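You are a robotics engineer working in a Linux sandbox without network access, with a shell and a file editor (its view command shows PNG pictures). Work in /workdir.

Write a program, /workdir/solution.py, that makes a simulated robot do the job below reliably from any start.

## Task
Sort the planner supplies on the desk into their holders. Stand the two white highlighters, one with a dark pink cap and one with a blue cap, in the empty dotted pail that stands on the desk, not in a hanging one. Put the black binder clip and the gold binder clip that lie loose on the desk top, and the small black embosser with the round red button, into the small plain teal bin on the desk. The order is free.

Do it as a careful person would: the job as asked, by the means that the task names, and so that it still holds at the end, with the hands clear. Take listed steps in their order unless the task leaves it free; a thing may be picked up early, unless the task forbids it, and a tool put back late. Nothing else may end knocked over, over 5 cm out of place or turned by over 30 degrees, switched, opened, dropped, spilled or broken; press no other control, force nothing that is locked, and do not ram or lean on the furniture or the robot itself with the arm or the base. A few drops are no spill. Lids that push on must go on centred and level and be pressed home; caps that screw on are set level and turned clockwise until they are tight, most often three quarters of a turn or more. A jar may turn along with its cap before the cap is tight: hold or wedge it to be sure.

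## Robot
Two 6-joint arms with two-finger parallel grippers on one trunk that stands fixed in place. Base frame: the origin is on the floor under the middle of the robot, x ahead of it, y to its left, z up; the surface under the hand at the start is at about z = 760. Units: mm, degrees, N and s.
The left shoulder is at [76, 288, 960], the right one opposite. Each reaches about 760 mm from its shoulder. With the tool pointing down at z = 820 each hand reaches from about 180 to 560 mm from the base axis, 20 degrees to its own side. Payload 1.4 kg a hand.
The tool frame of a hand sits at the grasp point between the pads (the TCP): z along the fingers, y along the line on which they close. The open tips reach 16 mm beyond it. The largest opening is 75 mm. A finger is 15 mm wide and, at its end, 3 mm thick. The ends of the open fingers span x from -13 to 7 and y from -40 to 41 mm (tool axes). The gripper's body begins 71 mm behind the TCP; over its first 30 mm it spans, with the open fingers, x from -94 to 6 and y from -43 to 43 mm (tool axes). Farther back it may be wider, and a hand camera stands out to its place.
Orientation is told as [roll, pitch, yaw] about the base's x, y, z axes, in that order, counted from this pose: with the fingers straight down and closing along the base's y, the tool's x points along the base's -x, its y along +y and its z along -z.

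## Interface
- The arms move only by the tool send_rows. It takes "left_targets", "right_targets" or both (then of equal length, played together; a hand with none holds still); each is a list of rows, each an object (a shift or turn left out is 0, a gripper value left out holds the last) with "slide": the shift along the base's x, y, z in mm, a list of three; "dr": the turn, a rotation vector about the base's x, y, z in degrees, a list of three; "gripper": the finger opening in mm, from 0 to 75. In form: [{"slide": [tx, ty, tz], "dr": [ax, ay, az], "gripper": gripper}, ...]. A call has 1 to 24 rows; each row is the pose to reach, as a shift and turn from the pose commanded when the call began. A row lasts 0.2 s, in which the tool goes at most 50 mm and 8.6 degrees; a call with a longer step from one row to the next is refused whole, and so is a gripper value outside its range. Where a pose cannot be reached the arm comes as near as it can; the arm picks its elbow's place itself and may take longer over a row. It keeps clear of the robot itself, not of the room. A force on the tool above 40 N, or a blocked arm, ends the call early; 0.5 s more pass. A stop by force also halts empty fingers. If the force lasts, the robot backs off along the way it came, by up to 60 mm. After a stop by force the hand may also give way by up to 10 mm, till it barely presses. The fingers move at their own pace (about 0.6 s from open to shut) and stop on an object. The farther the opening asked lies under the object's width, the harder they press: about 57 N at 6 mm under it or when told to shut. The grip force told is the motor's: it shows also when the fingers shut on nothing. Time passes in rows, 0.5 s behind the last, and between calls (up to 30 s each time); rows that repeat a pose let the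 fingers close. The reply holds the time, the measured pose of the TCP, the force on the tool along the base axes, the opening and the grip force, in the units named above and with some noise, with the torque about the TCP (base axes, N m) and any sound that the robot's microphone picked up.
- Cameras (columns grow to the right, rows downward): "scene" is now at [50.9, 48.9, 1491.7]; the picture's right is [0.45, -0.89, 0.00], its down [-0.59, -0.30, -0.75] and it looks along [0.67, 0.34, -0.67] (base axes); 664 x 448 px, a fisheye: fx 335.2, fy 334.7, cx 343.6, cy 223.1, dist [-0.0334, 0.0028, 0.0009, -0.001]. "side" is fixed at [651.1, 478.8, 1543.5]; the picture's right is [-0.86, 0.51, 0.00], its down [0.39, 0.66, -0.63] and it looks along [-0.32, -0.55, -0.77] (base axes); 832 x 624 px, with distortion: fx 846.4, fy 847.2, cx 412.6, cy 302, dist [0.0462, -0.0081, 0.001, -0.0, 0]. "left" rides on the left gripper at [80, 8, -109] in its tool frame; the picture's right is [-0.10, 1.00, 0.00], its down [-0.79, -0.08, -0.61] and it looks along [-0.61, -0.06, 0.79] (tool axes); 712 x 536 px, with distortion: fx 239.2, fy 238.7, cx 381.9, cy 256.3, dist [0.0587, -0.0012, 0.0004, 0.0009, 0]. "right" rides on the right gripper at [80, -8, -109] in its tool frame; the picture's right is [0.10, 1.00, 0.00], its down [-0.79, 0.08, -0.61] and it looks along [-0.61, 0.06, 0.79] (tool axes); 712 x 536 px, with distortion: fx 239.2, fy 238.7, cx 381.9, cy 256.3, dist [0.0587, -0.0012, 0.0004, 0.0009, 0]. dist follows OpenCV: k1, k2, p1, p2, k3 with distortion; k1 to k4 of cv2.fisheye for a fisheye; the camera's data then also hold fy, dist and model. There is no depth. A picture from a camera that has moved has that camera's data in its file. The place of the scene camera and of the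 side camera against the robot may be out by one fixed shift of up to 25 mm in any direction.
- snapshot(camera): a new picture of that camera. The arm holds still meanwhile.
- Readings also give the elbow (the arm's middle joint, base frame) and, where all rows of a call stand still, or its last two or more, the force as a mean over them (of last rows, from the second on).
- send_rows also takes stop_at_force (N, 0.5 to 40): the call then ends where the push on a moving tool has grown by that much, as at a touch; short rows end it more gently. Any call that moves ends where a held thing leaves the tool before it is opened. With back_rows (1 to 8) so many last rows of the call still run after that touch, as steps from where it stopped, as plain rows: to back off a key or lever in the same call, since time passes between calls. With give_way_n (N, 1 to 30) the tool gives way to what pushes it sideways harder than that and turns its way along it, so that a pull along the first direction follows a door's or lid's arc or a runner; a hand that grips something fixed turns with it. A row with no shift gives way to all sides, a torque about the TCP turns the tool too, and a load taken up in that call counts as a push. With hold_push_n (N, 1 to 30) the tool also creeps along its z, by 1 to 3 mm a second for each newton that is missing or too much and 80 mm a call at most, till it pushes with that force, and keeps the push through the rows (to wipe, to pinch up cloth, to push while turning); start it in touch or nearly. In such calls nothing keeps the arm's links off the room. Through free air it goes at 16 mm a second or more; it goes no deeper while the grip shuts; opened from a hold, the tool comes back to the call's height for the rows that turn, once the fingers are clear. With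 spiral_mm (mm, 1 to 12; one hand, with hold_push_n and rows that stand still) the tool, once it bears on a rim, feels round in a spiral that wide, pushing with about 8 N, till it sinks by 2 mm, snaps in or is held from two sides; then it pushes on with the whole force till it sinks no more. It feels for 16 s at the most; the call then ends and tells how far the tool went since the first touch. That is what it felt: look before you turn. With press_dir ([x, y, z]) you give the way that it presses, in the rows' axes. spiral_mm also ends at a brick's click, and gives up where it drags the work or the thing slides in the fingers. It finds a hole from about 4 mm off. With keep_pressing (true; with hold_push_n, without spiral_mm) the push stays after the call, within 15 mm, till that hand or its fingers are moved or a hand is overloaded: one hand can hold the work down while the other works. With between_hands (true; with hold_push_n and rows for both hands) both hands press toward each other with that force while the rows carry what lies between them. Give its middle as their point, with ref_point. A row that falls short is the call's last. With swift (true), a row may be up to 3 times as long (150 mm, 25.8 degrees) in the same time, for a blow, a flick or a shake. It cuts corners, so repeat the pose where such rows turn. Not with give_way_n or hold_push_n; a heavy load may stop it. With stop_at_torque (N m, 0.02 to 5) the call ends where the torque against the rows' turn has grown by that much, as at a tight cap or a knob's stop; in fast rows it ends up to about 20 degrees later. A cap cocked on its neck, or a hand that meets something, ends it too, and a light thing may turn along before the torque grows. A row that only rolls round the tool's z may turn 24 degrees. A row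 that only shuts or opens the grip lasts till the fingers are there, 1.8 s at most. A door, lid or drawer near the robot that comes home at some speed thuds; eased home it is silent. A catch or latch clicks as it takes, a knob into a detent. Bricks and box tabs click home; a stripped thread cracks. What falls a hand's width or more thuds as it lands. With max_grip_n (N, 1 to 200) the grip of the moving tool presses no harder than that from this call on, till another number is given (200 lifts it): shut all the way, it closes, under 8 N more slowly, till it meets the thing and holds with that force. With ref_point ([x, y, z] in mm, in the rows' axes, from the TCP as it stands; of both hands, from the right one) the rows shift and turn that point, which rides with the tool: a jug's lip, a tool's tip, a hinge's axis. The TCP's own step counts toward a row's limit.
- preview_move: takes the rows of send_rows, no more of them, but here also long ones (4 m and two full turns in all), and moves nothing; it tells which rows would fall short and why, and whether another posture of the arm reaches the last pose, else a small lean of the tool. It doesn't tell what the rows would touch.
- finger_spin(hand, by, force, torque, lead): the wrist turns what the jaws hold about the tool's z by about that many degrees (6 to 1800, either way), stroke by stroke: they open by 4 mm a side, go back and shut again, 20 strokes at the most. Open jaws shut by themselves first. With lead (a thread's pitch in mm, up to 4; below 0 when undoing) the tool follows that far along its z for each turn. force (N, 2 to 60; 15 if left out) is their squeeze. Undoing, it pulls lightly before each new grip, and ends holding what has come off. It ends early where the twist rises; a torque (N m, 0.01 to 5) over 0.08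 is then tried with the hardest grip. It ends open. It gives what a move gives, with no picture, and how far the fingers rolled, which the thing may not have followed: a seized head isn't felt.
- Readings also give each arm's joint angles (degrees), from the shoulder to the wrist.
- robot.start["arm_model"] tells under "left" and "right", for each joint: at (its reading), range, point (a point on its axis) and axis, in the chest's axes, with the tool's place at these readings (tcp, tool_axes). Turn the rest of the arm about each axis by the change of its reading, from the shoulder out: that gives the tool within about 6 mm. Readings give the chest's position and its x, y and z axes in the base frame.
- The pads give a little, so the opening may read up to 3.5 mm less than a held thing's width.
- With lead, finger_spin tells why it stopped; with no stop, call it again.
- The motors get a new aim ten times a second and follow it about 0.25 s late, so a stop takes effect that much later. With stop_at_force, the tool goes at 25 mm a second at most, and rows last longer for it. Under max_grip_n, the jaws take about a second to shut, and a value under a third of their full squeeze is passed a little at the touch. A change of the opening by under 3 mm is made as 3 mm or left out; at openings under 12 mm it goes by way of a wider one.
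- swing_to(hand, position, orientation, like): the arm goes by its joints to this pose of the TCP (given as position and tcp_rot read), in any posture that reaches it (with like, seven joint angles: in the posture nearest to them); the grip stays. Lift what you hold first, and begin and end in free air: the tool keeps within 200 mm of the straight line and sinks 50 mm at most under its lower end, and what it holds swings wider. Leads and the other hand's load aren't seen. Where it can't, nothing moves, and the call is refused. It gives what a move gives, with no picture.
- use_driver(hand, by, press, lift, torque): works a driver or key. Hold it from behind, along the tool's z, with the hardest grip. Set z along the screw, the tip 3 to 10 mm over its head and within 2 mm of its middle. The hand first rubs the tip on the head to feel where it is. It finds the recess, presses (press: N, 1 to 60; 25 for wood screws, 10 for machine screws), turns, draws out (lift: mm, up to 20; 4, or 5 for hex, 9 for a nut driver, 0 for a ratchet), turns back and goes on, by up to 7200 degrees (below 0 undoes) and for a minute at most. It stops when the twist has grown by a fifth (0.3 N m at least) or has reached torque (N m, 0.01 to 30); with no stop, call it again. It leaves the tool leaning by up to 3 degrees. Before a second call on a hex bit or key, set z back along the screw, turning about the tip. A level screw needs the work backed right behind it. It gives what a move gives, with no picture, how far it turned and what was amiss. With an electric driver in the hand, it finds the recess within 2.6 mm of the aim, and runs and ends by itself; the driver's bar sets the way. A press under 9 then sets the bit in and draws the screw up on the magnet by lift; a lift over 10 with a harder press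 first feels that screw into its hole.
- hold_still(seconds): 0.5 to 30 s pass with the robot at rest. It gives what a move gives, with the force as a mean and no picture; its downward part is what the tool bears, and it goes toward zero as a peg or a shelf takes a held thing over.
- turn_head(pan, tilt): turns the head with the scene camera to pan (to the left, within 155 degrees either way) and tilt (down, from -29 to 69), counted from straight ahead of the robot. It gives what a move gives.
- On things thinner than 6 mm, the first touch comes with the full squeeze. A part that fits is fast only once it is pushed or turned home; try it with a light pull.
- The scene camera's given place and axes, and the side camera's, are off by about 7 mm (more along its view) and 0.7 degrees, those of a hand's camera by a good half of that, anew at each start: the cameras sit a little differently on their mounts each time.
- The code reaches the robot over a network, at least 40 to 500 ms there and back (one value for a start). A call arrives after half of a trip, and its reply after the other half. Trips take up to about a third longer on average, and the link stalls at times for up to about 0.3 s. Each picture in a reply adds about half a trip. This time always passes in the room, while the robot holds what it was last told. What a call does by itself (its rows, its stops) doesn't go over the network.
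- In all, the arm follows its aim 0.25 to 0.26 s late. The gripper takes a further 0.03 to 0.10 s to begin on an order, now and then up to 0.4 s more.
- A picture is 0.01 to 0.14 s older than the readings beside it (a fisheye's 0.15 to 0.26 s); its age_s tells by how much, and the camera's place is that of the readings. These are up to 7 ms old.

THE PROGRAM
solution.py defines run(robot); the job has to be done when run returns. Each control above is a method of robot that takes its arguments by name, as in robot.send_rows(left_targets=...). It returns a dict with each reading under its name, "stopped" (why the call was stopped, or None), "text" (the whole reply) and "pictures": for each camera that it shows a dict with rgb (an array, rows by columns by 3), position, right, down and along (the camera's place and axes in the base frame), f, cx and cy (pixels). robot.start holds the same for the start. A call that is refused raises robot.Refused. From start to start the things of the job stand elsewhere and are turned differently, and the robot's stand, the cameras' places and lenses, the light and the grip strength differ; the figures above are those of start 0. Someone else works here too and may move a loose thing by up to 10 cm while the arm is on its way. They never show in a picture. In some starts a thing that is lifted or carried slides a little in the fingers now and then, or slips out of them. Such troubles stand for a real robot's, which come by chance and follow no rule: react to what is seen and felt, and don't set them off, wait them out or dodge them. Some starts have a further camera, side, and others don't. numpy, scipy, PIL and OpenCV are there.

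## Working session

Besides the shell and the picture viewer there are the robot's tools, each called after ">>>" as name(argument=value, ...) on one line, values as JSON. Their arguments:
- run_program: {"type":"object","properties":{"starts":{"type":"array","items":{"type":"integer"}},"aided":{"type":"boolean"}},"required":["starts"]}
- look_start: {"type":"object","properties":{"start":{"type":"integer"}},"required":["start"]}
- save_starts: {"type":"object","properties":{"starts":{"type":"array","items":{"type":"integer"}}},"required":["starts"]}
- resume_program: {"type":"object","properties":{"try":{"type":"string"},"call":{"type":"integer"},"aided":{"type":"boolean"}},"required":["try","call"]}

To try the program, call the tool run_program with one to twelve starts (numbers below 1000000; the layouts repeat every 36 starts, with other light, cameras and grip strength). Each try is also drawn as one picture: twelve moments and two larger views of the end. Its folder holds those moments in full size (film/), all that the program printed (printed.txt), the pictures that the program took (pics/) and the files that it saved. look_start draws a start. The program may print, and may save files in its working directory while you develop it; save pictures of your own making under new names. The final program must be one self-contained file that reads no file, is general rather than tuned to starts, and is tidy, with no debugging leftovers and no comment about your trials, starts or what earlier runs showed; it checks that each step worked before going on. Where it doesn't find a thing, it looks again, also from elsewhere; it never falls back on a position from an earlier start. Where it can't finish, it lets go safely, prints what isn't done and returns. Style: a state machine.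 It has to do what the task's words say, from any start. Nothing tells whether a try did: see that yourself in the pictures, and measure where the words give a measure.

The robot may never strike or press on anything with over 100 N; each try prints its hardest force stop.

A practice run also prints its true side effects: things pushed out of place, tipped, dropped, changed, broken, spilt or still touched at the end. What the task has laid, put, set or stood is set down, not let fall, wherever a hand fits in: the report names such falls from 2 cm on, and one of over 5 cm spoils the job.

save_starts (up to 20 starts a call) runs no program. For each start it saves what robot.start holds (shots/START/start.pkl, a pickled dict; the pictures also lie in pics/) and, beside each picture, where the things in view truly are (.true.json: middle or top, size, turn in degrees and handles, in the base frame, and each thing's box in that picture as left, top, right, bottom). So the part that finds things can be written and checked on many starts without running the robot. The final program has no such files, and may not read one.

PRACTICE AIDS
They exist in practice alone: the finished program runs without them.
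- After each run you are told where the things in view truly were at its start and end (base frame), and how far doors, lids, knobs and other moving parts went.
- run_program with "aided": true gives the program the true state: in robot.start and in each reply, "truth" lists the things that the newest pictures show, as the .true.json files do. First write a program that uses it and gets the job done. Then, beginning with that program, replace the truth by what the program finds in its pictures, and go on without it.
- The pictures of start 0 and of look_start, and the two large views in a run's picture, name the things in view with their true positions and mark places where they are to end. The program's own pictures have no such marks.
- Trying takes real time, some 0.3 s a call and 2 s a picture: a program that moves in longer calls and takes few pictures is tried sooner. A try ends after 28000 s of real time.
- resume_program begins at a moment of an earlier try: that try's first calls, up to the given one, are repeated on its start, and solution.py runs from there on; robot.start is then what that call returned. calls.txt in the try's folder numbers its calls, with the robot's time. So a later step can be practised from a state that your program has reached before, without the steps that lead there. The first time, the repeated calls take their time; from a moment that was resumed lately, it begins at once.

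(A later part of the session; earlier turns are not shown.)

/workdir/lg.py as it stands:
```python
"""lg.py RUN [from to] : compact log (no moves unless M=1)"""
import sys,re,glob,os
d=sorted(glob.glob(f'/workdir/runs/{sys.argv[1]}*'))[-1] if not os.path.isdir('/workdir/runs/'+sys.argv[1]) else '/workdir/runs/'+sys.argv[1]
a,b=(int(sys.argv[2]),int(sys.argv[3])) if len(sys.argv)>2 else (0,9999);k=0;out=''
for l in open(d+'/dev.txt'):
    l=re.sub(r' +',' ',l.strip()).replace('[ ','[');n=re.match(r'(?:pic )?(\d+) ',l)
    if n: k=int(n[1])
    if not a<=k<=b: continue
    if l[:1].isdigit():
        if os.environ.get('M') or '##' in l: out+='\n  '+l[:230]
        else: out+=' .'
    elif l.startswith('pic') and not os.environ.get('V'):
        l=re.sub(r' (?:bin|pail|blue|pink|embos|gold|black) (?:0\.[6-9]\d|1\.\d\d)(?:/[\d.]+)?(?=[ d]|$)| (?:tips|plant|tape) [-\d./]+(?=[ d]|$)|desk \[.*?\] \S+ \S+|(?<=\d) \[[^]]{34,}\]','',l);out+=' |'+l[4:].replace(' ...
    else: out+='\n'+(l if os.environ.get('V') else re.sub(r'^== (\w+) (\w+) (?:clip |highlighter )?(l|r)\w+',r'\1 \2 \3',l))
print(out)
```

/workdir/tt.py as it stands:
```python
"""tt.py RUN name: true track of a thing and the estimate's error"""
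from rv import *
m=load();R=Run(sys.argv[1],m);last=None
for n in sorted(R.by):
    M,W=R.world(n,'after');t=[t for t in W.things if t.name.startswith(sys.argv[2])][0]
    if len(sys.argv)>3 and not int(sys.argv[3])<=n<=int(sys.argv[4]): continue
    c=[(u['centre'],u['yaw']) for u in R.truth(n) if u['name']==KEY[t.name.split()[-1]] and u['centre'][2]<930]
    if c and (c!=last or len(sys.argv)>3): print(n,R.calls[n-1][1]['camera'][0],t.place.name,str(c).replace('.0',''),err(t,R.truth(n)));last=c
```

>>> run_program(starts=[148,158,160,163,164,175,146,149,153,168,170,179], aided=true)

```text
start 148: the program ran to its end; ended at 346 s after 186 calls; force stops 0; side effects: none; picture: runs/022_start148/film.png
truly, at the start (base frame, mm): highlighter middle [405.0, -1.0, 766.0], turned -146.0 degrees; third dotted pail top [550.0, -134.0, 764.0], turned 19.0 degrees; highlighter middle [385.0, -199.0, 766.0], turned -14.0 degrees; flower embosser middle [611.0, -31.0, 770.0], turned 83.0 degrees; mini bin middle [344.0, 206.0, 790.0], turned 4.0 degrees; binder clip middle [515.0, 35.0, 768.0], turned 90.0 degrees; binder clip middle [518.0, 120.0, 768.0], turned 57.0 degrees; dotted pail middle [550.0, -134.0, 845.0], turned 19.0 degrees; washi tape roll middle [500.0, 330.0, 767.0], turned -90.0 degrees; embosser button middle [612.0, -28.0, 801.0], slid to -0.0 (shut 0.0, open 7.0); artificial succulent middle [645.0, 147.0, 827.0], turned -90.0 degrees
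truly, at the end (base frame, mm): highlighter middle [546.0, -119.0, 826.0], turned 116.0 degrees; highlighter middle [528.0, -113.0, 832.0], turned -31.0 degrees; flower embosser middle [329.0, 208.0, 782.0], turned 5.0 degrees; mini bin middle [343.0, 209.0, 790.0], turned 5.0 degrees; binder clip middle [369.0, 228.0, 772.0], turned -175.0 degrees; binder clip middle [372.0, 197.0, 772.0], turned 5.0 degrees; paint brush middle [435.0, 610.0, 764.0], turned -87.0 degrees; foil press power button middle [522.0, -677.0, 818.0], slid to -0.0 (shut 0.0, open 2.0); foil press reverse button middle [522.0, -727.0, 818.0], slid to -0.0 (shut 0.0, open 2.0)
truly, parts that move: embosser button slides from 0 (shut) to 7 (open) mm: -0 at the start, -0 to -0 on the way, -0 at the end; foil press power button slides from 0 (shut) to 2 (open) mm: -0 at the start, -0 to -0 on the way, -0 at the end; foil press reverse button slides from 0 (shut) to 2 (open) mm: -0 at the start, -0 to -0 on the way, -0 at the end; hutch drawer slides from 0 (shut) to 164 (open) mm: 0 at the start, 0 to 0 on the way, 0 at the end
Done: the gold clip is in the bin.
Done: the black clip is in the bin.
Done: the embosser is in the bin.
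Done: the blue highlighter is in the pail.
Done: the pink highlighter is in the pail.
real 794 cpu 46 calls 186 pics 62

start 158: the program ran to its end; ended at 384 s after 191 calls; force stops 0; side effects: none; picture: runs/022_start158/film.png
truly, at the start (base frame, mm): highlighter middle [367.0, 22.0, 766.0], turned -120.0 degrees; highlighter middle [345.0, -179.0, 766.0], turned 68.0 degrees; flower embosser middle [623.0, 76.0, 770.0], turned -90.0 degrees; mini bin middle [335.0, 221.0, 790.0], turned 145.0 degrees; binder clip middle [455.0, 176.0, 768.0], turned -177.0 degrees; binder clip middle [488.0, 61.0, 768.0], turned -11.0 degrees; dotted pail middle [515.0, -53.0, 845.0], turned 156.0 degrees; washi tape roll middle [450.0, 330.0, 767.0], turned -90.0 degrees; artificial succulent middle [595.0, 147.0, 827.0], turned -90.0 degrees; embosser button middle [623.0, 73.0, 801.0], slid to -0.0 (shut 0.0, open 7.0); memo pad middle [710.0, 145.0, 1014.0], turned -88.0 degrees; note block middle [702.0, 62.0, 949.0], turned -90.0 degrees; note holder middle [701.0, 62.0, 944.0], turned -90.0 degrees; chipboard divider middle [515.0, 446.0, 761.0], turned -92.0 degrees
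truly, at the end (base frame, mm): highlighter middle [546.0, -47.0, 831.0], turned -165.0 degrees; third dotted pail top [515.0, -53.0, 764.0], turned 156.0 degrees; highlighter middle [512.0, -81.0, 830.0], turned 50.0 degrees; flower embosser middle [341.0, 216.0, 789.0], turned -41.0 degrees; mini bin middle [342.0, 228.0, 790.0], turned 145.0 degrees; binder clip middle [332.0, 259.0, 779.0], turned -63.0 degrees; binder clip middle [312.0, 229.0, 772.0], turned 52.0 degrees; paint brush middle [385.0, 610.0, 764.0], turned -87.0 degrees; foil press power button middle [472.0, -677.0, 818.0], slid to -0.0 (shut 0.0, open 2.0); foil press reverse button middle [472.0, -727.0, 818.0], slid to -0.0 (shut 0.0, open 2.0); rubber stamp middle [440.0, 810.0, 792.0], turned -90.0 degrees; felt pen middle [489.0, -494.0, 821.0], turned -93.0 degrees
truly, parts that move: embosser button slides from 0 (shut) to 7 (open) mm: -0 at the start, -0 to -0 on the way, -0 at the end; foil press power button slides from 0 (shut) to 2 (open) mm: -0 at the start, -0 to -0 on the way, -0 at the end; foil press heat dial turns from 0 (shut) to 100 (open) degrees: 0 at the start, 0 to 0 on the way, 0 at the end; second striped planner cover turns from 0 (shut) to 175 (open) degrees: 0 at the start, 0 to 0 on the way, 0 at the end; hutch drawer slides from 0 (shut) to 164 (open) mm: 0 at the start, 0 to 0 on the way, 0 at the end; stapler arm turns from 0 (shut) to 9 (open) degrees: -0 at the start, -0 to -0 on the way, -0 at the end; foil press reverse button slides from 0 (shut) to 2 (open) mm: -0 at the start, -0 to -0 on the way, -0 at the end; desk cupboard door turns from 0 (shut) to 100 (open) degrees: 0 at the start, 0 to 0 on the way, 0 at the end
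Done: the gold clip is in the bin.
Done: the black clip is in the bin.
Done: the embosser is in the bin.
Done: the blue highlighter is in the pail.
Done: the pink highlighter is in the pail.
real 931 cpu 83 calls 191 pics 67

start 160: the program ran to its end; ended at 359 s after 179 calls; force stops 0; side effects: none; picture: runs/022_start160/film.png
truly, at the start (base frame, mm): highlighter middle [481.0, 58.0, 766.0], turned -103.0 degrees; highlighter middle [397.0, -150.0, 766.0], turned -72.0 degrees; flower embosser middle [623.0, 19.0, 770.0], turned -95.0 degrees; mini bin middle [473.0, 223.0, 790.0], turned 60.0 degrees; binder clip middle [389.0, -15.0, 768.0], turned -8.0 degrees; binder clip middle [371.0, 86.0, 768.0], turned 103.0 degrees; dotted pail middle [553.0, -124.0, 845.0], turned 123.0 degrees; washi tape roll middle [500.0, 330.0, 767.0], turned -90.0 degrees; artificial succulent middle [645.0, 147.0, 827.0], turned -90.0 degrees; embosser button middle [622.0, 16.0, 801.0], slid to -0.0 (shut 0.0, open 7.0)
truly, at the end (base frame, mm): highlighter middle [526.0, -129.0, 830.0], turned -141.0 degrees; third dotted pail top [553.0, -124.0, 764.0], turned 123.0 degrees; highlighter middle [535.0, -146.0, 830.0], turned 47.0 degrees; flower embosser middle [478.0, 238.0, 782.0], turned -28.0 degrees; mini bin middle [474.0, 223.0, 790.0], turned 60.0 degrees; binder clip middle [479.0, 190.0, 788.0], turned 154.0 degrees; binder clip middle [476.0, 196.0, 772.0], turned 49.0 degrees; paint brush middle [435.0, 610.0, 764.0], turned -87.0 degrees
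truly, parts that move: embosser button slides from 0 (shut) to 7 (open) mm: -0 at the start, -0 to 1.5 on the way, -0 at the end; hutch drawer slides from 0 (shut) to 164 (open) mm: 0 at the start, 0 to 0 on the way, 0 at the end; foil press power button slides from 0 (shut) to 2 (open) mm: -0 at the start, -0 to -0 on the way, -0 at the end; foil press heat dial turns from 0 (shut) to 100 (open) degrees: 0 at the start, 0 to 0 on the way, 0 at the end; second striped planner cover turns from 0 (shut) to 175 (open) degrees: 0 at the start, 0 to 0 on the way, 0 at the end
Done: the gold clip is in the bin.
Done: the black clip is in the bin.
Done: the embosser is in the bin.
Done: the blue highlighter is in the pail.
Done: the pink highlighter is in the pail.
real 814 cpu 50 calls 179 pics 62

start 163: the program ran to its end; ended at 400 s after 204 calls; force stops 0; side effects: none; picture: runs/022_start163/film.png
truly, at the start (base frame, mm): highlighter middle [431.0, -74.0, 766.0], turned 84.0 degrees; third dotted pail top [532.0, -48.0, 764.0], turned -64.0 degrees; highlighter middle [330.0, -169.0, 766.0], turned -71.0 degrees; flower embosser middle [616.0, 62.0, 770.0], turned 13.0 degrees; mini bin middle [340.0, 220.0, 790.0], turned -73.0 degrees; binder clip middle [536.0, 64.0, 768.0], turned 29.0 degrees; binder clip middle [400.0, 102.0, 768.0], turned -66.0 degrees; felt pen middle [489.0, -494.0, 821.0], turned -93.0 degrees; foil press middle [518.0, -499.0, 792.0], turned -90.0 degrees; foil press power button middle [472.0, -677.0, 818.0], slid to -0.0 (shut 0.0, open 2.0); dotted pail middle [532.0, -48.0, 845.0], turned -64.0 degrees; washi tape roll middle [450.0, 330.0, 767.0], turned -90.0 degrees; foil press reverse button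 middle [472.0, -727.0, 818.0], slid to -0.0 (shut 0.0, open 2.0); artificial succulent middle [595.0, 147.0, 827.0], turned -90.0 degrees; embosser button middle [620.0, 62.0, 801.0], slid to -0.0 (shut 0.0, open 7.0); foil press heat dial middle [564.0, -704.0, 821.0], turned to 0.0 degrees (shut 0.0, open 100.0)
truly, at the end (base frame, mm): highlighter middle [508.0, -38.0, 830.0], turned -166.0 degrees; third dotted pail top [532.0, -48.0, 764.0], turned -64.0 degrees; highlighter middle [506.0, -56.0, 830.0], turned 29.0 degrees; flower embosser middle [348.0, 206.0, 783.0], turned 107.0 degrees; mini bin middle [339.0, 218.0, 790.0], turned -73.0 degrees; binder clip middle [346.0, 247.0, 772.0], turned 15.0 degrees; binder clip middle [318.0, 238.0, 772.0], turned -161.0 degrees; paint brush middle [385.0, 610.0, 764.0], turned -87.0 degrees; foil press power button middle [472.0, -677.0, 818.0], slid to -0.0 (shut 0.0, open 2.0); foil press reverse button middle [472.0, -727.0, 818.0], slid to -0.0 (shut 0.0, open 2.0); felt pen middle [489.0, -494.0, 821.0], turned -93.0 degrees
truly, parts that move: foil press power button slides from 0 (shut) to 2 (open) mm: -0 at the start, -0 to -0 on the way, -0 at the end; foil press reverse button slides from 0 (shut) to 2 (open) mm: -0 at the start, -0 to -0 on the way, -0 at the end; embosser button slides from 0 (shut) to 7 (open) mm: -0 at the start, -0 to -0 on the way, -0 at the end; foil press heat dial turns from 0 (shut) to 100 (open) degrees: 0 at the start, 0 to 0 on the way, 0 at the end; second striped planner cover turns from 0 (shut) to 175 (open) degrees: 0 at the start, 0 to 0 on the way, 0 at the end; first striped planner cover turns from 0 (shut) to 175 (open) degrees: 0 at the start, 0 to 0 on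 the way, 0 at the end; hutch drawer slides from 0 (shut) to 164 (open) mm: 0 at the start, 0 to 0 on the way, 0 at the end
Done: the gold clip is in the bin.
Done: the black clip is in the bin.
Done: the embosser is in the bin.
Done: the blue highlighter is in the pail.
Done: the pink highlighter is in the pail.
real 895 cpu 74 calls 204 pics 72

start 164: the program ran to its end; ended at 491 s after 220 calls; force stops 0; side effects: none; picture: runs/022_start164/film.png
truly, at the start (base frame, mm): highlighter middle [530.0, -197.0, 766.0], turned -26.0 degrees; third dotted pail top [541.0, -63.0, 764.0], turned 2.0 degrees; highlighter middle [301.0, -76.0, 766.0], turned 95.0 degrees; flower embosser middle [623.0, 26.0, 770.0], turned -90.0 degrees; mini bin middle [356.0, 146.0, 790.0], turned -128.0 degrees; binder clip middle [386.0, -2.0, 768.0], turned -129.0 degrees; binder clip middle [453.0, 66.0, 768.0], turned 152.0 degrees; felt pen middle [489.0, -544.0, 821.0], turned -93.0 degrees; foil press middle [518.0, -549.0, 792.0], turned -90.0 degrees; washi tape roll middle [450.0, 280.0, 767.0], turned -90.0 degrees; dotted pail middle [541.0, -63.0, 845.0], turned 2.0 degrees; artificial succulent middle [595.0, 97.0, 827.0], turned -90.0 degrees; foil press power button middle [472.0, -727.0, 818.0], slid to -0.0 (shut 0.0, open 2.0); embosser button middle [623.0, 23.0, 801.0], slid to -0.0 (shut 0.0, open 7.0); foil press reverse button middle [472.0, -777.0, 818.0], slid to -0.0 (shut 0.0, open 2.0)
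truly, at the end (base frame, mm): highlighter middle [514.0, -65.0, 829.0], turned -36.0 degrees; third dotted pail top [514.0, -91.0, 764.0], turned 2.0 degrees; highlighter middle [508.0, -102.0, 825.0], turned 76.0 degrees; flower embosser middle [368.0, 150.0, 783.0], turned -138.0 degrees; mini bin middle [356.0, 146.0, 790.0], turned -128.0 degrees; binder clip middle [352.0, 114.0, 772.0], turned -127.0 degrees; binder clip middle [328.0, 140.0, 772.0], turned -128.0 degrees; paint brush middle [385.0, 560.0, 764.0], turned -87.0 degrees; foil press power button middle [472.0, -727.0, 818.0], slid to -0.0 (shut 0.0, open 2.0); felt pen middle [489.0, -544.0, 821.0], turned -93.0 degrees; foil press reverse button middle [472.0, -777.0, 818.0], slid to -0.0 (shut 0.0, open 2.0); rubber stamp middle [440.0, 760.0, 792.0], turned -90.0 degrees
truly, parts that move: foil press power button slides from 0 (shut) to 2 (open) mm: -0 at the start, -0 to -0 on the way, -0 at the end; embosser button slides from 0 (shut) to 7 (open) mm: -0 at the start, -0 to 0.8 on the way, -0 at the end; foil press reverse button slides from 0 (shut) to 2 (open) mm: -0 at the start, -0 to -0 on the way, -0 at the end; foil press heat dial turns from 0 (shut) to 100 (open) degrees: 0 at the start, 0 to 0 on the way, 0 at the end; first striped planner cover turns from 0 (shut) to 175 (open) degrees: 0 at the start, 0 to 0 on the way, 0 at the end; hutch drawer slides from 0 (shut) to 164 (open) mm: 0 at the start, 0 to 0 on the way, 0 at the end
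Done: the gold clip is in the bin.
Done: the black clip is in the bin.
Done: the embosser is in the bin.
Done: the blue highlighter is in the pail.
Done: the pink highlighter is in the pail.
real 1063 cpu 93 calls 220 pics 72

start 175: the program ran to its end; ended at 360 s after 183 calls; force stops 0; side effects: none; picture: runs/022_start175/film.png
truly, at the start (base frame, mm): highlighter middle [345.0, -362.0, 766.0], turned 55.0 degrees; third dotted pail top [419.0, -448.0, 764.0], turned -89.0 degrees; highlighter middle [261.0, -323.0, 766.0], turned 39.0 degrees; flower embosser middle [482.0, -298.0, 770.0], turned -99.0 degrees; mini bin middle [465.0, -74.0, 790.0], turned 63.0 degrees; binder clip middle [398.0, -281.0, 768.0], turned 54.0 degrees; binder clip middle [275.0, -244.0, 768.0], turned 112.0 degrees; dotted pail middle [419.0, -448.0, 845.0], turned -89.0 degrees; embosser button middle [481.0, -301.0, 801.0], slid to -0.0 (shut 0.0, open 7.0); highlighter middle [491.0, -619.0, 941.0], turned -45.0 degrees; page flag box middle [537.0, -559.0, 1102.0], turned -140.0 degrees; page flag box lid middle [537.0, -559.0, 1109.0], turned -140.0 degrees; clip tray middle [565.0, -532.0, 951.0], turned -135.0 degrees; journal card box lid middle [419.0, -687.0, 972.0], turned -134.0 degrees; journal card box middle [419.0, -687.0, 963.0], turned -134.0 degrees; clear stamp box lid middle [421.0, -692.0, 948.0], turned -135.0 degrees
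truly, at the end (base frame, mm): highlighter middle [405.0, -453.0, 830.0], turned 173.0 degrees; third dotted pail top [419.0, -448.0, 764.0], turned -89.0 degrees; highlighter middle [394.0, -441.0, 830.0], turned -179.0 degrees; flower embosser middle [454.0, -88.0, 783.0], turned -36.0 degrees; mini bin middle [464.0, -76.0, 790.0], turned 61.0 degrees; binder clip middle [491.0, -62.0, 772.0], turned 61.0 degrees; binder clip middle [455.0, -53.0, 772.0], turned 61.0 degrees; felt pen middle [67.0, -695.0, 821.0], turned -138.0 degrees; foil press middle [84.0, -719.0, 792.0], turned -135.0 degrees; leather album cover middle [344.0, -784.0, 905.0], turned to 0.0 degrees (shut 0.0, open 175.0); leather album middle [352.0, -772.0, 905.0], turned -135.0 degrees; striped planner middle [279.0, -850.0, 873.0], turned -135.0 degrees; journal card box lid middle [419.0, -687.0, 972.0], turned -134.0 degrees; striped planner middle [324.0, -811.0, 874.0], turned -135.0 degrees; first striped planner cover middle [307.0, -831.0, 874.0], turned to 0.0 degrees (shut 0.0, open 175.0); gold planner middle [224.0, -882.0, 881.0], turned -135.0 degrees
truly, parts that move: embosser button slides from 0 (shut) to 7 (open) mm: -0 at the start, -0 to 0.3 on the way, -0 at the end; first striped planner cover turns from 0 (shut) to 175 (open) degrees: 0 at the start, 0 to 0 on the way, 0 at the end; leather album cover turns from 0 (shut) to 175 (open) degrees: 0 at the start, 0 to 0 on the way, 0 at the end
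Done: the gold clip is in the bin.
Done: the black clip is in the bin.
Done: the embosser is in the bin.
Done: the blue highlighter is in the pail.
Done: the pink highlighter is in the pail.
real 851 cpu 56 calls 183 pics 65

start 146: the program ran to its end; ended at 357 s after 178 calls; force stops 0; side effects: none; picture: runs/022_start146/film.png
truly, at the start (base frame, mm): highlighter middle [401.0, -131.0, 766.0], turned 78.0 degrees; third dotted pail top [547.0, -58.0, 764.0], turned -113.0 degrees; highlighter middle [337.0, -37.0, 766.0], turned -75.0 degrees; flower embosser middle [499.0, 89.0, 770.0], turned -167.0 degrees; mini bin middle [450.0, 236.0, 790.0], turned 89.0 degrees; binder clip middle [419.0, 43.0, 768.0], turned -86.0 degrees; binder clip middle [355.0, 176.0, 768.0], turned -29.0 degrees; felt pen middle [489.0, -494.0, 821.0], turned -93.0 degrees; embosser button middle [496.0, 88.0, 801.0], slid to -0.0 (shut 0.0, open 7.0); washi tape roll middle [450.0, 330.0, 767.0], turned -90.0 degrees; foil press middle [518.0, -499.0, 792.0], turned -90.0 degrees; foil press power button middle [472.0, -677.0, 818.0], slid to -0.0 (shut 0.0, open 2.0); artificial succulent middle [595.0, 147.0, 827.0], turned -90.0 degrees; foil press reverse button middle [472.0, -727.0, 818.0], slid to -0.0 (shut 0.0, open 2.0); dotted pail middle [547.0, -58.0, 845.0], turned -113.0 degrees; memo pad middle [710.0, 145.0, 1014.0], turned -88.0 degrees
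truly, at the end (base frame, mm): highlighter middle [525.0, -67.0, 828.0], turned 156.0 degrees; third dotted pail top [547.0, -58.0, 764.0], turned -113.0 degrees; highlighter middle [524.0, -52.0, 829.0], turned -24.0 degrees; flower embosser middle [445.0, 240.0, 793.0], turned -165.0 degrees; mini bin middle [443.0, 229.0, 790.0], turned 87.0 degrees; binder clip middle [427.0, 207.0, 788.0], turned -48.0 degrees; binder clip middle [437.0, 220.0, 772.0], turned -55.0 degrees; paint brush middle [385.0, 610.0, 764.0], turned -87.0 degrees; foil press power button middle [472.0, -677.0, 818.0], slid to -0.0 (shut 0.0, open 2.0); foil press reverse button middle [472.0, -727.0, 818.0], slid to -0.0 (shut 0.0, open 2.0); felt pen middle [489.0, -494.0, 821.0], turned -93.0 degrees; rubber stamp middle [440.0, 810.0, 792.0], turned -90.0 degrees
truly, parts that move: embosser button slides from 0 (shut) to 7 (open) mm: -0 at the start, -0 to 0.5 on the way, -0 at the end; foil press power button slides from 0 (shut) to 2 (open) mm: -0 at the start, -0 to -0 on the way, -0 at the end; foil press reverse button slides from 0 (shut) to 2 (open) mm: -0 at the start, -0 to -0 on the way, -0 at the end; foil press heat dial turns from 0 (shut) to 100 (open) degrees: 0 at the start, 0 to 0 on the way, 0 at the end; second striped planner cover turns from 0 (shut) to 175 (open) degrees: 0 at the start, 0 to 0 on the way, 0 at the end; hutch drawer slides from 0 (shut) to 164 (open) mm: 0 at the start, 0 to 0 on the way, 0 at the end; first striped planner cover turns from 0 (shut) to 175 (open) degrees: 0 at the start, 0 to 0 on the way, 0 at the end
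Done: the gold clip is in the bin.
Done: the black clip is in the bin.
Done: the embosser is in the bin.
Done: the blue highlighter is in the pail.
Done: the pink highlighter is in the pail.
real 815 cpu 50 calls 178 pics 63

start 149: the program ran to its end; ended at 350 s after 179 calls; force stops 0; side effects: none; picture: runs/022_start149/film.png
truly, at the start (base frame, mm): highlighter middle [423.0, -153.0, 766.0], turned 145.0 degrees; highlighter middle [454.0, -5.0, 766.0], turned 117.0 degrees; flower embosser middle [623.0, 5.0, 770.0], turned 46.0 degrees; mini bin middle [433.0, 210.0, 790.0], turned 100.0 degrees; binder clip middle [609.0, 103.0, 768.0], turned 171.0 degrees; binder clip middle [567.0, 113.0, 768.0], turned -3.0 degrees; felt pen middle [589.0, -494.0, 821.0], turned -93.0 degrees; washi tape roll middle [550.0, 330.0, 767.0], turned -90.0 degrees; foil press middle [618.0, -499.0, 792.0], turned -90.0 degrees; foil press power button middle [572.0, -677.0, 818.0], slid to -0.0 (shut 0.0, open 2.0); embosser button middle [626.0, 7.0, 801.0], slid to -0.0 (shut 0.0, open 7.0); foil press reverse button middle [572.0, -727.0, 818.0], slid to -0.0 (shut 0.0, open 2.0)
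truly, at the end (base frame, mm): highlighter middle [661.0, -108.0, 831.0], turned 138.0 degrees; third dotted pail top [666.0, -122.0, 764.0], turned -153.0 degrees; highlighter middle [648.0, -101.0, 831.0], turned -59.0 degrees; flower embosser middle [431.0, 195.0, 774.0], turned 10.0 degrees; mini bin middle [430.0, 213.0, 790.0], turned 100.0 degrees; binder clip middle [415.0, 233.0, 772.0], turned -154.0 degrees; binder clip middle [447.0, 232.0, 779.0], turned 10.0 degrees
truly, parts that move: foil press power button slides from 0 (shut) to 2 (open) mm: -0 at the start, -0 to -0 on the way, -0 at the end; embosser button slides from 0 (shut) to 7 (open) mm: -0 at the start, -0 to 1.8 on the way, -0 at the end; foil press reverse button slides from 0 (shut) to 2 (open) mm: -0 at the start, -0 to -0 on the way, -0 at the end; stapler arm turns from 0 (shut) to 9 (open) degrees: -0 at the start, -0 to -0 on the way, -0 at the end; foil press heat dial turns from 0 (shut) to 100 (open) degrees: 0 at the start, 0 to 0 on the way, 0 at the end; hutch drawer slides from 0 (shut) to 164 (open) mm: 0 at the start, 0 to 0 on the way, 0 at the end
Done: the gold clip is in the bin.
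Done: the black clip is in the bin.
Done: the embosser is in the bin.
Done: the blue highlighter is in the pail.
Done: the pink highlighter is in the pail.
real 883 cpu 75 calls 179 pics 63

start 153: the program ran to its end; ended at 364 s after 189 calls; force stops 0; side effects: none; picture: runs/022_start153/film.png
truly, at the start (base frame, mm): highlighter middle [570.0, -37.0, 766.0], turned 172.0 degrees; highlighter middle [441.0, -102.0, 766.0], turned 70.0 degrees; flower embosser middle [692.0, 2.0, 770.0], turned -106.0 degrees; mini bin middle [566.0, 139.0, 790.0], turned -8.0 degrees; binder clip middle [573.0, 34.0, 768.0], turned -16.0 degrees; binder clip middle [423.0, 4.0, 768.0], turned -2.0 degrees; dotted pail middle [567.0, -168.0, 845.0], turned 16.0 degrees; washi tape roll middle [550.0, 280.0, 767.0], turned -90.0 degrees
truly, at the end (base frame, mm): highlighter middle [550.0, -158.0, 831.0], turned 32.0 degrees; third dotted pail top [567.0, -168.0, 764.0], turned 16.0 degrees; highlighter middle [580.0, -140.0, 831.0], turned 71.0 degrees; flower embosser middle [586.0, 143.0, 789.0], turned -97.0 degrees; mini bin middle [566.0, 139.0, 790.0], turned -8.0 degrees; binder clip middle [569.0, 156.0, 772.0], turned -6.0 degrees; binder clip middle [557.0, 124.0, 772.0], turned 171.0 degrees; paint brush middle [485.0, 560.0, 764.0], turned -87.0 degrees
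truly, parts that move: embosser button slides from 0 (shut) to 7 (open) mm: -0 at the start, -0 to -0 on the way, -0 at the end; hutch drawer slides from 0 (shut) to 164 (open) mm: 0 at the start, 0 to 0 on the way, 0 at the end; stapler arm turns from 0 (shut) to 9 (open) degrees: -0 at the start, -0 to -0 on the way, -0 at the end
Done: the gold clip is in the bin.
Done: the black clip is in the bin.
Done: the embosser is in the bin.
Done: the blue highlighter is in the pail.
Done: the pink highlighter is in the pail.
real 854 cpu 81 calls 189 pics 63

start 168: the program ran to its end; ended at 327 s after 181 calls; force stops 0; side effects: none; picture: runs/022_start168/film.png
truly, at the start (base frame, mm): highlighter middle [463.0, 27.0, 766.0], turned -7.0 degrees; third dotted pail top [562.0, -81.0, 764.0], turned -140.0 degrees; highlighter middle [377.0, -54.0, 766.0], turned -147.0 degrees; flower embosser middle [574.0, 82.0, 770.0], turned -109.0 degrees; mini bin middle [452.0, 263.0, 790.0], turned 86.0 degrees; binder clip middle [443.0, 83.0, 768.0], turned -40.0 degrees; binder clip middle [348.0, 177.0, 768.0], turned 84.0 degrees; felt pen middle [539.0, -444.0, 821.0], turned -93.0 degrees; embosser button middle [573.0, 79.0, 801.0], slid to -0.0 (shut 0.0, open 7.0); foil press middle [568.0, -449.0, 792.0], turned -90.0 degrees; foil press power button middle [522.0, -627.0, 818.0], slid to -0.0 (shut 0.0, open 2.0); foil press reverse button middle [522.0, -677.0, 818.0], slid to -0.0 (shut 0.0, open 2.0); washi tape roll middle [500.0, 380.0, 767.0], turned -90.0 degrees; artificial succulent middle [645.0, 197.0, 827.0], turned -90.0 degrees; dotted pail middle [562.0, -81.0, 845.0], turned -140.0 degrees; foil press heat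 dial middle [614.0, -654.0, 821.0], turned to 0.0 degrees (shut 0.0, open 100.0)
truly, at the end (base frame, mm): highlighter middle [534.0, -81.0, 831.0], turned -31.0 degrees; third dotted pail top [562.0, -81.0, 764.0], turned -140.0 degrees; highlighter middle [555.0, -53.0, 831.0], turned -48.0 degrees; flower embosser middle [454.0, 274.0, 782.0], turned 1.0 degrees; mini bin middle [450.0, 260.0, 790.0], turned 83.0 degrees; binder clip middle [466.0, 233.0, 772.0], turned -8.0 degrees; binder clip middle [431.0, 241.0, 772.0], turned 86.0 degrees; paint brush middle [435.0, 660.0, 764.0], turned -87.0 degrees
truly, parts that move: embosser button slides from 0 (shut) to 7 (open) mm: -0 at the start, -0 to -0 on the way, -0 at the end; foil press power button slides from 0 (shut) to 2 (open) mm: -0 at the start, -0 to -0 on the way, -0 at the end; foil press reverse button slides from 0 (shut) to 2 (open) mm: -0 at the start, -0 to -0 on the way, -0 at the end; foil press heat dial turns from 0 (shut) to 100 (open) degrees: 0 at the start, 0 to 0 on the way, 0 at the end; hutch drawer slides from 0 (shut) to 164 (open) mm: 0 at the start, 0 to 0 on the way, 0 at the end
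Done: the gold clip is in the bin.
Done: the black clip is in the bin.
Done: the embosser is in the bin.
Done: the blue highlighter is in the pail.
Done: the pink highlighter is in the pail.
real 825 cpu 50 calls 181 pics 63

start 170: the program ran to its end; ended at 415 s after 213 calls; force stops 0; side effects: none; picture: runs/022_start170/film.png
truly, at the start (base frame, mm): highlighter middle [491.0, -23.0, 766.0], turned 93.0 degrees; highlighter middle [417.0, -111.0, 766.0], turned 105.0 degrees; flower embosser middle [541.0, 137.0, 770.0], turned -36.0 degrees; mini bin middle [415.0, 203.0, 790.0], turned -50.0 degrees; binder clip middle [543.0, 5.0, 768.0], turned -97.0 degrees; binder clip middle [423.0, 33.0, 768.0], turned -106.0 degrees; embosser button middle [544.0, 135.0, 801.0], slid to -0.0 (shut 0.0, open 7.0); washi tape roll middle [500.0, 330.0, 767.0], turned -90.0 degrees; dotted pail middle [610.0, -139.0, 845.0], turned 31.0 degrees; artificial succulent middle [645.0, 147.0, 827.0], turned -90.0 degrees
truly, at the end (base frame, mm): highlighter middle [587.0, -107.0, 828.0], turned -68.0 degrees; third dotted pail top [595.0, -128.0, 764.0], turned 29.0 degrees; highlighter middle [573.0, -116.0, 828.0], turned 107.0 degrees; flower embosser middle [418.0, 199.0, 791.0], turned 54.0 degrees; mini bin middle [409.0, 206.0, 790.0], turned -50.0 degrees; binder clip middle [382.0, 213.0, 788.0], turned -104.0 degrees; binder clip middle [388.0, 217.0, 772.0], turned -80.0 degrees; paint brush middle [435.0, 610.0, 764.0], turned -87.0 degrees; foil press power button middle [522.0, -677.0, 818.0], slid to -0.0 (shut 0.0, open 2.0)
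truly, parts that move: embosser button slides from 0 (shut) to 7 (open) mm: -0 at the start, -0 to -0 on the way, -0 at the end; foil press power button slides from 0 (shut) to 2 (open) mm: -0 at the start, -0 to -0 on the way, -0 at the end; foil press reverse button slides from 0 (shut) to 2 (open) mm: -0 at the start, -0 to -0 on the way, -0 at the end; foil press heat dial turns from 0 (shut) to 100 (open) degrees: 0 at the start, 0 to 0 on the way, 0 at the end; second striped planner cover turns from 0 (shut) to 175 (open) degrees: 0 at the start, 0 to 0 on the way, 0 at the end; hutch drawer slides from 0 (shut) to 164 (open) mm: 0 at the start, 0 to 0 on the way, 0 at the end; leather album cover turns from 0 (shut) to 175 (open) degrees: 0 at the start, 0 to 0 on the way, 0 at the end
Done: the gold clip is in the bin.
Done: the black clip is in the bin.
Done: the embosser is in the bin.
Done: the blue highlighter is in the pail.
Done: the pink highlighter is in the pail.
real 1014 cpu 58 calls 213 pics 72

start 179: the program ran to its end; ended at 334 s after 177 calls; force stops 0; side effects: none; picture: runs/022_start179/film.png
truly, at the start (base frame, mm): highlighter middle [516.0, -4.0, 766.0], turned 3.0 degrees; third dotted pail top [548.0, -92.0, 764.0], turned 158.0 degrees; highlighter middle [433.0, 80.0, 766.0], turned 4.0 degrees; flower embosser middle [650.0, 27.0, 770.0], turned -66.0 degrees; mini bin middle [528.0, 254.0, 790.0], turned -91.0 degrees; binder clip middle [435.0, 136.0, 768.0], turned 8.0 degrees; binder clip middle [338.0, 228.0, 768.0], turned -157.0 degrees; felt pen middle [539.0, -444.0, 821.0], turned -93.0 degrees; foil press middle [568.0, -449.0, 792.0], turned -90.0 degrees; foil press power button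 middle [522.0, -627.0, 818.0], slid to -0.0 (shut 0.0, open 2.0); washi tape roll middle [500.0, 380.0, 767.0], turned -90.0 degrees; foil press reverse button middle [522.0, -677.0, 818.0], slid to -0.0 (shut 0.0, open 2.0); artificial succulent middle [645.0, 197.0, 827.0], turned -90.0 degrees; dotted pail middle [548.0, -92.0, 845.0], turned 158.0 degrees; foil press heat dial middle [614.0, -654.0, 821.0], turned to 0.0 degrees (shut 0.0, open 100.0)
truly, at the end (base frame, mm): highlighter middle [530.0, -110.0, 829.0], turned 79.0 degrees; third dotted pail top [548.0, -92.0, 764.0], turned 158.0 degrees; highlighter middle [570.0, -78.0, 830.0], turned 2.0 degrees; flower embosser middle [530.0, 240.0, 774.0], turned 1.0 degrees; mini bin middle [526.0, 258.0, 790.0], turned -90.0 degrees; binder clip middle [508.0, 280.0, 776.0], turned 96.0 degrees; binder clip middle [539.0, 281.0, 772.0], turned -118.0 degrees; paint brush middle [435.0, 660.0, 764.0], turned -87.0 degrees
truly, parts that move: foil press power button slides from 0 (shut) to 2 (open) mm: -0 at the start, -0 to -0 on the way, -0 at the end; foil press reverse button slides from 0 (shut) to 2 (open) mm: -0 at the start, -0 to -0 on the way, -0 at the end; foil press heat dial turns from 0 (shut) to 100 (open) degrees: 0 at the start, 0 to 0 on the way, 0 at the end; embosser button slides from 0 (shut) to 7 (open) mm: -0 at the start, -0 to -0 on the way, -0 at the end; hutch drawer slides from 0 (shut) to 164 (open) mm: 0 at the start, 0 to 0 on the way, 0 at the end
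Done: the gold clip is in the bin.
Done: the black clip is in the bin.
Done: the embosser is in the bin.
Done: the blue highlighter is in the pail.
Done: the pink highlighter is in the pail.
real 780 cpu 50 calls 177 pics 60
```

```bash
cd /workdir && python3 tt.py 022_start170 pail; python3 lg.py 022_start170 110 213 | cut -c1-330
```

```text
6 l DESK [([610, -139, 845], 31)] [  2.3 -11.8  -3.9]
174 r DESK [([609, -138, 845], 31)] [-3.5 -4.1 -0.9]
183 r DESK [([607, -136, 845], 33)] [-1.8 -5.8 -2.9]
192 r DESK [([606, -135, 845], 33)] [-1.  -6.1  0.1]
205 r DESK [([595, -128, 845], 29)] [  9.8 -12.2   1.1]
 . |111L bin 0.51/0.22(17) inside:embos 0.85
SURVEY embosser l . |113S bin 0.72(18) embos 0.00/0.62 gold 0.00/0.19 black 0.00
CHOOSE embosser l blu 30.7 blu 1.9 blu 0.5 blu 0.8
APPROACH blue r . . |116R cost 0.15 0.04 . . . |120R cost 0.04 0.04 . . . . . |126R cost 0.04 0.04
GRIP blue r .
LIFT blue r . |129R held:blue 1.08>1.11 [0.3 0.1 -0.4 -0.1 0.2 -0. ]
SIGHT blue r . |131R held:blue 0.94>0.94 [0. 0. -0. -0. 0. 0.]
CARRY blue r cost 0.17 [-0.82 -0.08 0.19 -6.88 -8.47 5.84 -36.35 9.32] .
LOWER blue r |133R held:blue 0.54>0.54 [0.1 0. -0.1 -0. 0. 0. ] |134S cost 0.17 0.16 . . |137R |138S cost 0.16 0.16 . . . . |143R cost 0.16 0.16 .
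RELEASE blue r . .
VERIFY blue r . |148R inside:blue 0.60
SURVEY blue r . |150S blue 0.00/0.33 embos 0.00/0.76 gold 0.00/0.30 black 0.00
CHOOSE blue r pin 1.4 pin 11.4 pin 2.9 pin 1.1
APPROACH pink r . |152R cost 0.59 0.35 [0. -0.04 0. -54.85 10. 0.18 22.33] . . . |156R cost 0.35 0.36 [0. -0.04 0. -54.85 10. 0.18 22.33] . . . . |161R cost 0.36 0.34 [0. -0.04 0. -54.85 10. 0.18 22.33]
GRIP pink r .
LIFT pink r . |164R held:pink 0.59>0.63 [1.4 0.6 -0.3 -0.1 0.3 0.5]
SIGHT pink r . |166R held:pink 0.59>0.71 [0.1 0.9 -3.1 -0.2 2.4 0.8]
CARRY pink r cost 0.72 [-0.12 -0.19 -0.01 13.6 -12.21 7.1 3.75 31.56] .
LOWER pink r |168R held:pink 0.49>0.54 [0.6 0.4 -0. -0. -0. 0.1] |169S cost 0.72 0.73 . . .
SIGHT pink r . |174R held:pink 0.79>0.83 [0.7 0.1 0.2 -0.1 -0.5 -0.1]
CARRY pink r cost 0.63 [-0.12 -0.2 -0.01 13.31 -12.84 7.49 3.09 31.85] .
LOWER pink r |176R held:pink 0.50>0.55 [1.3 0.2 0.1 0.2 0.2 -0. ] |177S cost 0.63 0.63 . . .
SIGHT pink r . . |183R held:pink 0.56>0.59 [-0.1 -0.1 0.1 0. 0.1 -0.1]
CARRY pink r cost 0.58 [-0.12 -0.21 -0.02 11.81 -13.07 8.49 2.28 30.16] .
LOWER pink r |185R held:pink 0.40>0.40 [0.1 0.1 -0.1 0. -0. 0. ] |186S cost 0.58 0.6 . . .
SIGHT pink r . . |192R held:pink 0.76>0.79 [-0.1 -0.2 0.4 0. -0.2 -0.2]
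CARRY pink r cost 0.55 [-0.07 -0.22 -0.03 10.9 -12.93 8.74 2.59 30.98] .
LOWER pink r |194R held:pink 0.55>0.58 [0.1 0.2 -0.6 0.1 0.3 0. ] |195S cost 0.55 0.58 . . . |199R |200S cost 0.58 0.59 . . . . |205R plant 0.80(15) cost 0.59 1.2 . .
RELEASE pink r . .
VERIFY pink r . |211R pail 1.19(24) inside:pink 0.55 plant 1.07(15)
SURVEY pink r . |213S pail 0.92(55) blue 0.00/0.32 pink 0.00/0.30 embos 0.00/0.76 gold 0.00/0.25 black 0.00
CHOOSE pink r
FINISH pink r
!! Done: the gold clip is in the bin.
!! Done: the black clip is in the bin.
!! Done: the embosser is in the bin.
!! Done: the blue highlighter is in the pail.
!! Done: the pink highlighter is in the pail.
!! real 1014 cpu 58 calls 213 pics 72
```

```bash
cd /workdir && for s in 149 160 146 158; do echo "--- $s"; python3 tt.py 022_start$s bin; M=1 python3 lg.py 022_start$s | awk '/^CARRY embosser/,/^VERIFY embosser/' | cut -c1-170; done
```

```text
--- 149
4 s DESK [([433, 210, 790], 100)] [19.5  6.5 -2.2]
50 l DESK [([432, 210, 790], 100)] [12.9  4.5 -0.4]
142 l DESK [([428, 211, 790], 101)] [16.7  2.3 -1.3]
147 l DESK [([431, 215, 790], 100)] [13.2 -1.3  0.5]
177 l DESK [([430, 213, 790], 100)] [13.7  2.6 -0.1]
CARRY embosser l cost 0.69 [-1.09 0.12 0.11 15.56 0.32 10.83 -3.7 -1.61]
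  163 l t326 n13 at[440.8 212. 905.9] lag[-1.7 1.6 -7.7] F[7 1 -1] g47.6
LOWER embosser l |164L held:embos 0.60>0.67 [-0.8 -0.2 2.8 -0. -0.8 -0.2] cost 0.69 0.69
  165 l t328 n4 at[442.9 210.4 897.6] lag[-1.9 2. -5.7] F[3 0 -1] g47.6 err[-0.2 0.4 2.1]
  166 l t330 n5 at[446.4 209.6 870.5] lag[0.5 2.6 0.9] F[0 -1 1] g47.6 err[2.5 0.7 6.5] |167L cost 0.69 0.69
  168 l t331 n4 at[443.1 208.7 862.5] lag[-0.2 2.4 -0.6] F[-1 0 0] g47.6 err[-0.8 -0.2 -1.5]
  169 l t333 n5 at[445.7 208.5 836.1] lag[1.1 3.2 1.3] F[0 0 2] g47.6 err[1.2 0.8 1.8]
  170 l t334 n4 at[445.4 205.9 828.3] lag[1.9 1.7 6.2] F[0 0 3] g47.6 err[0.6 -1.5 4.8]
  171 l t336 n4 at[445.3 205.3 827.1] lag[2.6 -0.3 9.9] F[0 1 4] g47.6 err[0.5 -2. 3.6]
  172 l t337 n4 at[445.4 205.4 825.7] lag[3.4 -2.3 12.1] F[-3 0 5] g47.6 err[0.6 -1.9 2.3] |173L cost 0.69 0.69
RELEASE embosser l
  174 l t339 n2 at[445.6 205.5 829.6] lag[4. -3.1 14.6] F[0 0 1] g56.4
  175 l t341 n8 at[439.5 213. 892.4] lag[-2.4 -0.9 -6.1] F[0 -1 -2] g56.4 err[-3.1 2.3 -21.1]
VERIFY embosser l
--- 160
4 s DESK [([473, 223, 790], 60)] [9.8 3.3 0.8]
71 l DESK [([474, 222, 790], 60)] [7.6 2.7 0. ]
109 l DESK [([474, 223, 790], 60)] [ 7.9  2.1 -0.3]
CARRY embosser l cost 0.81 [1.1 -0.12 -0.12 16.82 -1.39 11.99 -23.96 0.55]
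  96 l t200 n14 at[476.9 217.5 910.8] lag[-1. -3. -6.8] F[5 -2 0] g48.0
LOWER embosser l |97L held:embos 1.14>1.16 [-0.6 -0. 1.3 0. -0.9 -0.1] cost 0.81 0.75
  98 l t203 n4 at[474.6 220.6 915. ] lag[-3.9 -2.5 -10.1] F[1 -2 -2] g48.0 err[-3.1 0.5 -3.3]
  99 l t204 n4 at[483.3 222.2 908.9] lag[-1.5 -4.2 -1.8] F[4 -2 1] g48.0 err[2.7 -1.8 8.5]
  100 l t206 n6 at[486.5 232.8 873.4] lag[-0.6 -2.2 2.3] F[-5 1 0] g48.0 err[0.9 2.1 4.2] |101L cost 0.75 0.75
  102 l t209 n5 at[491.7 236. 840.5] lag[1. -3.3 3.4] F[0 -1 1] g48.0 err[1.2 -1. 1. ]
  103 l t210 n4 at[493.1 240.8 834.4] lag[2. -1.8 9. ] F[1 -1 4] g48.0 err[0.9 1.5 5.6]
  104 l t212 n4 at[494.4 242.7 832.9] lag[4.4 1.5 13.1] F[-7 4 4] g48.0 err[2.2 3.4 4.1] |105L bin 0.58/0.49 cost 0.75 0.8
RELEASE embosser l
  106 l t214 n2 at[492.5 242.4 826.7] lag[1.7 -0.5 6. ] F[0 0 1] g57.0
  107 l t216 n8 at[475.8 223.7 904.1] lag[-1.3 3.5 -8.1] F[-1 0 -2] g57.0 err[-1.9 3.6 -14.2]
VERIFY embosser l
--- 146
4 s DESK [([450, 236, 790], 89)] [13.8 16.  -2.1]
46 l DESK [([446, 235, 790], 87)] [3.1 7.  1.9]
73 l DESK [([445, 234, 790], 87)] [2.  6.8 0. ]
106 l DESK [([443, 229, 790], 87)] [ 2.9 10.2  0.2]
CARRY embosser l cost 1.52 [0.18 -0.1 -0.12 -13.3 0.98 8.01 -3.21 -3.31]
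  93 l t197 n13 at[432.5 256.6 911.9] lag[-7.3 3. -5.3] F[-3 0 -2] g34.6
LOWER embosser l |94L held:embos 0.97>0.98 [-0.9 -0.3 0.7 0.3 -1. -0.1] cost 1.52 1.52
  95 l t200 n4 at[444.2 253.5 907.7] lag[-2.9 2.7 2.2] F[0 0 3] g34.6 err[4.4 -0.5 7.2]
  96 l t202 n6 at[441.6 254.1 870.2] lag[-2. 1.4 1.2] F[0 0 4] g34.6 err[0.4 -1.2 -1. ] |97L cost 1.52 1.52
  98 l t204 n5 at[441. 255.4 844.1] lag[-3.4 0.1 1.8] F[1 -1 2] g34.6 err[-1.5 -1.2 0.5]
  99 l t206 n4 at[446.9 256.9 835.1] lag[0.8 0. 3.6] F[2 -1 2] g34.6 err[4. -0.1 1.6]
  100 l t207 n4 at[447. 256.9 834.9] lag[5. -0.1 5.1] F[2 0 2] g34.6 err[4.1 -0.1 1.4]
  101 l t209 n4 at[446.9 256. 834.3] lag[9. -1. 5.9] F[2 0 1] g34.6 err[3.9 -1. 0.7] |102L pail 0.95(35)(29) cost 1.52 1.5
RELEASE embosser l
  103 l t211 n2 at[444.4 256. 833.6] lag[6.8 0.1 4.4] F[1 -1 1] g43.6
  104 l t214 n8 at[430.5 254.5 905.4] lag[-2.4 1.3 -7.6] F[0 1 -2] g43.6 err[-8.6 1.3 -11.8]
VERIFY embosser l
--- 158
4 s DESK [([335, 221, 790], 145)] [1.1 7.  0.9]
184 r DESK [([342, 230, 790], 145)] [-7.8 -3.2  0.9]
188 r DESK [([342, 228, 790], 145)] [-7.3 -1.1  0.8]
CARRY embosser r cost 1.16 [-0.36 -0.12 -0.07 7.21 0.06 10.43 -2.77 13.05]
  176 r t360 n19 at[328. 229. 899.7] lag[-1.6 -1.4 -16.8] F[4 8 -2] g47.1
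LOWER embosser r |177R held:embos 0.65>0.77 [-0.2 0. -1.5 -0.3 1.4 -0.3] cost 1.16 1.2
  178 r t362 n4 at[327.8 223.1 915.7] lag[-2.6 -3.9 -18.6] F[2 5 -2] g47.1 err[-1.2 -3. -1.8]
  179 r t363 n4 at[332. 227.9 915.8] lag[-2. -1.9 -2.1] F[-1 0 1] g47.1 err[0.7 2.4 16.3]
  180 r t365 n7 at[335.1 224. 868.4] lag[-2. -2. -1.6] F[-1 0 1] g47.1 err[-0.1 -0.4 0.5] |181R cost 1.2 1.2
  182 r t367 n5 at[338.6 226.2 843.6] lag[-2.4 1.3 3.9] F[-2 -3 2] g47.1 err[-0.4 3.1 5.3]
  183 r t369 n4 at[342.1 229.1 842.4] lag[-0.5 7.9 19.1] F[-2 -1 5] g47.1 err[1.7 6.4 14.9] |184R bin 0.75(12) cost 1.2 1.19
RELEASE embosser r
  185 r t370 n2 at[343.3 224.1 836.2] lag[-0. 6.3 14.3] F[-2 -1 3] g56.1
  186 r t373 n8 at[330.5 219. 891.3] lag[0.6 -2.3 -12. ] F[3 3 -3] g56.1 err[1.6 -7.2 -26.1]
VERIFY embosser r
```

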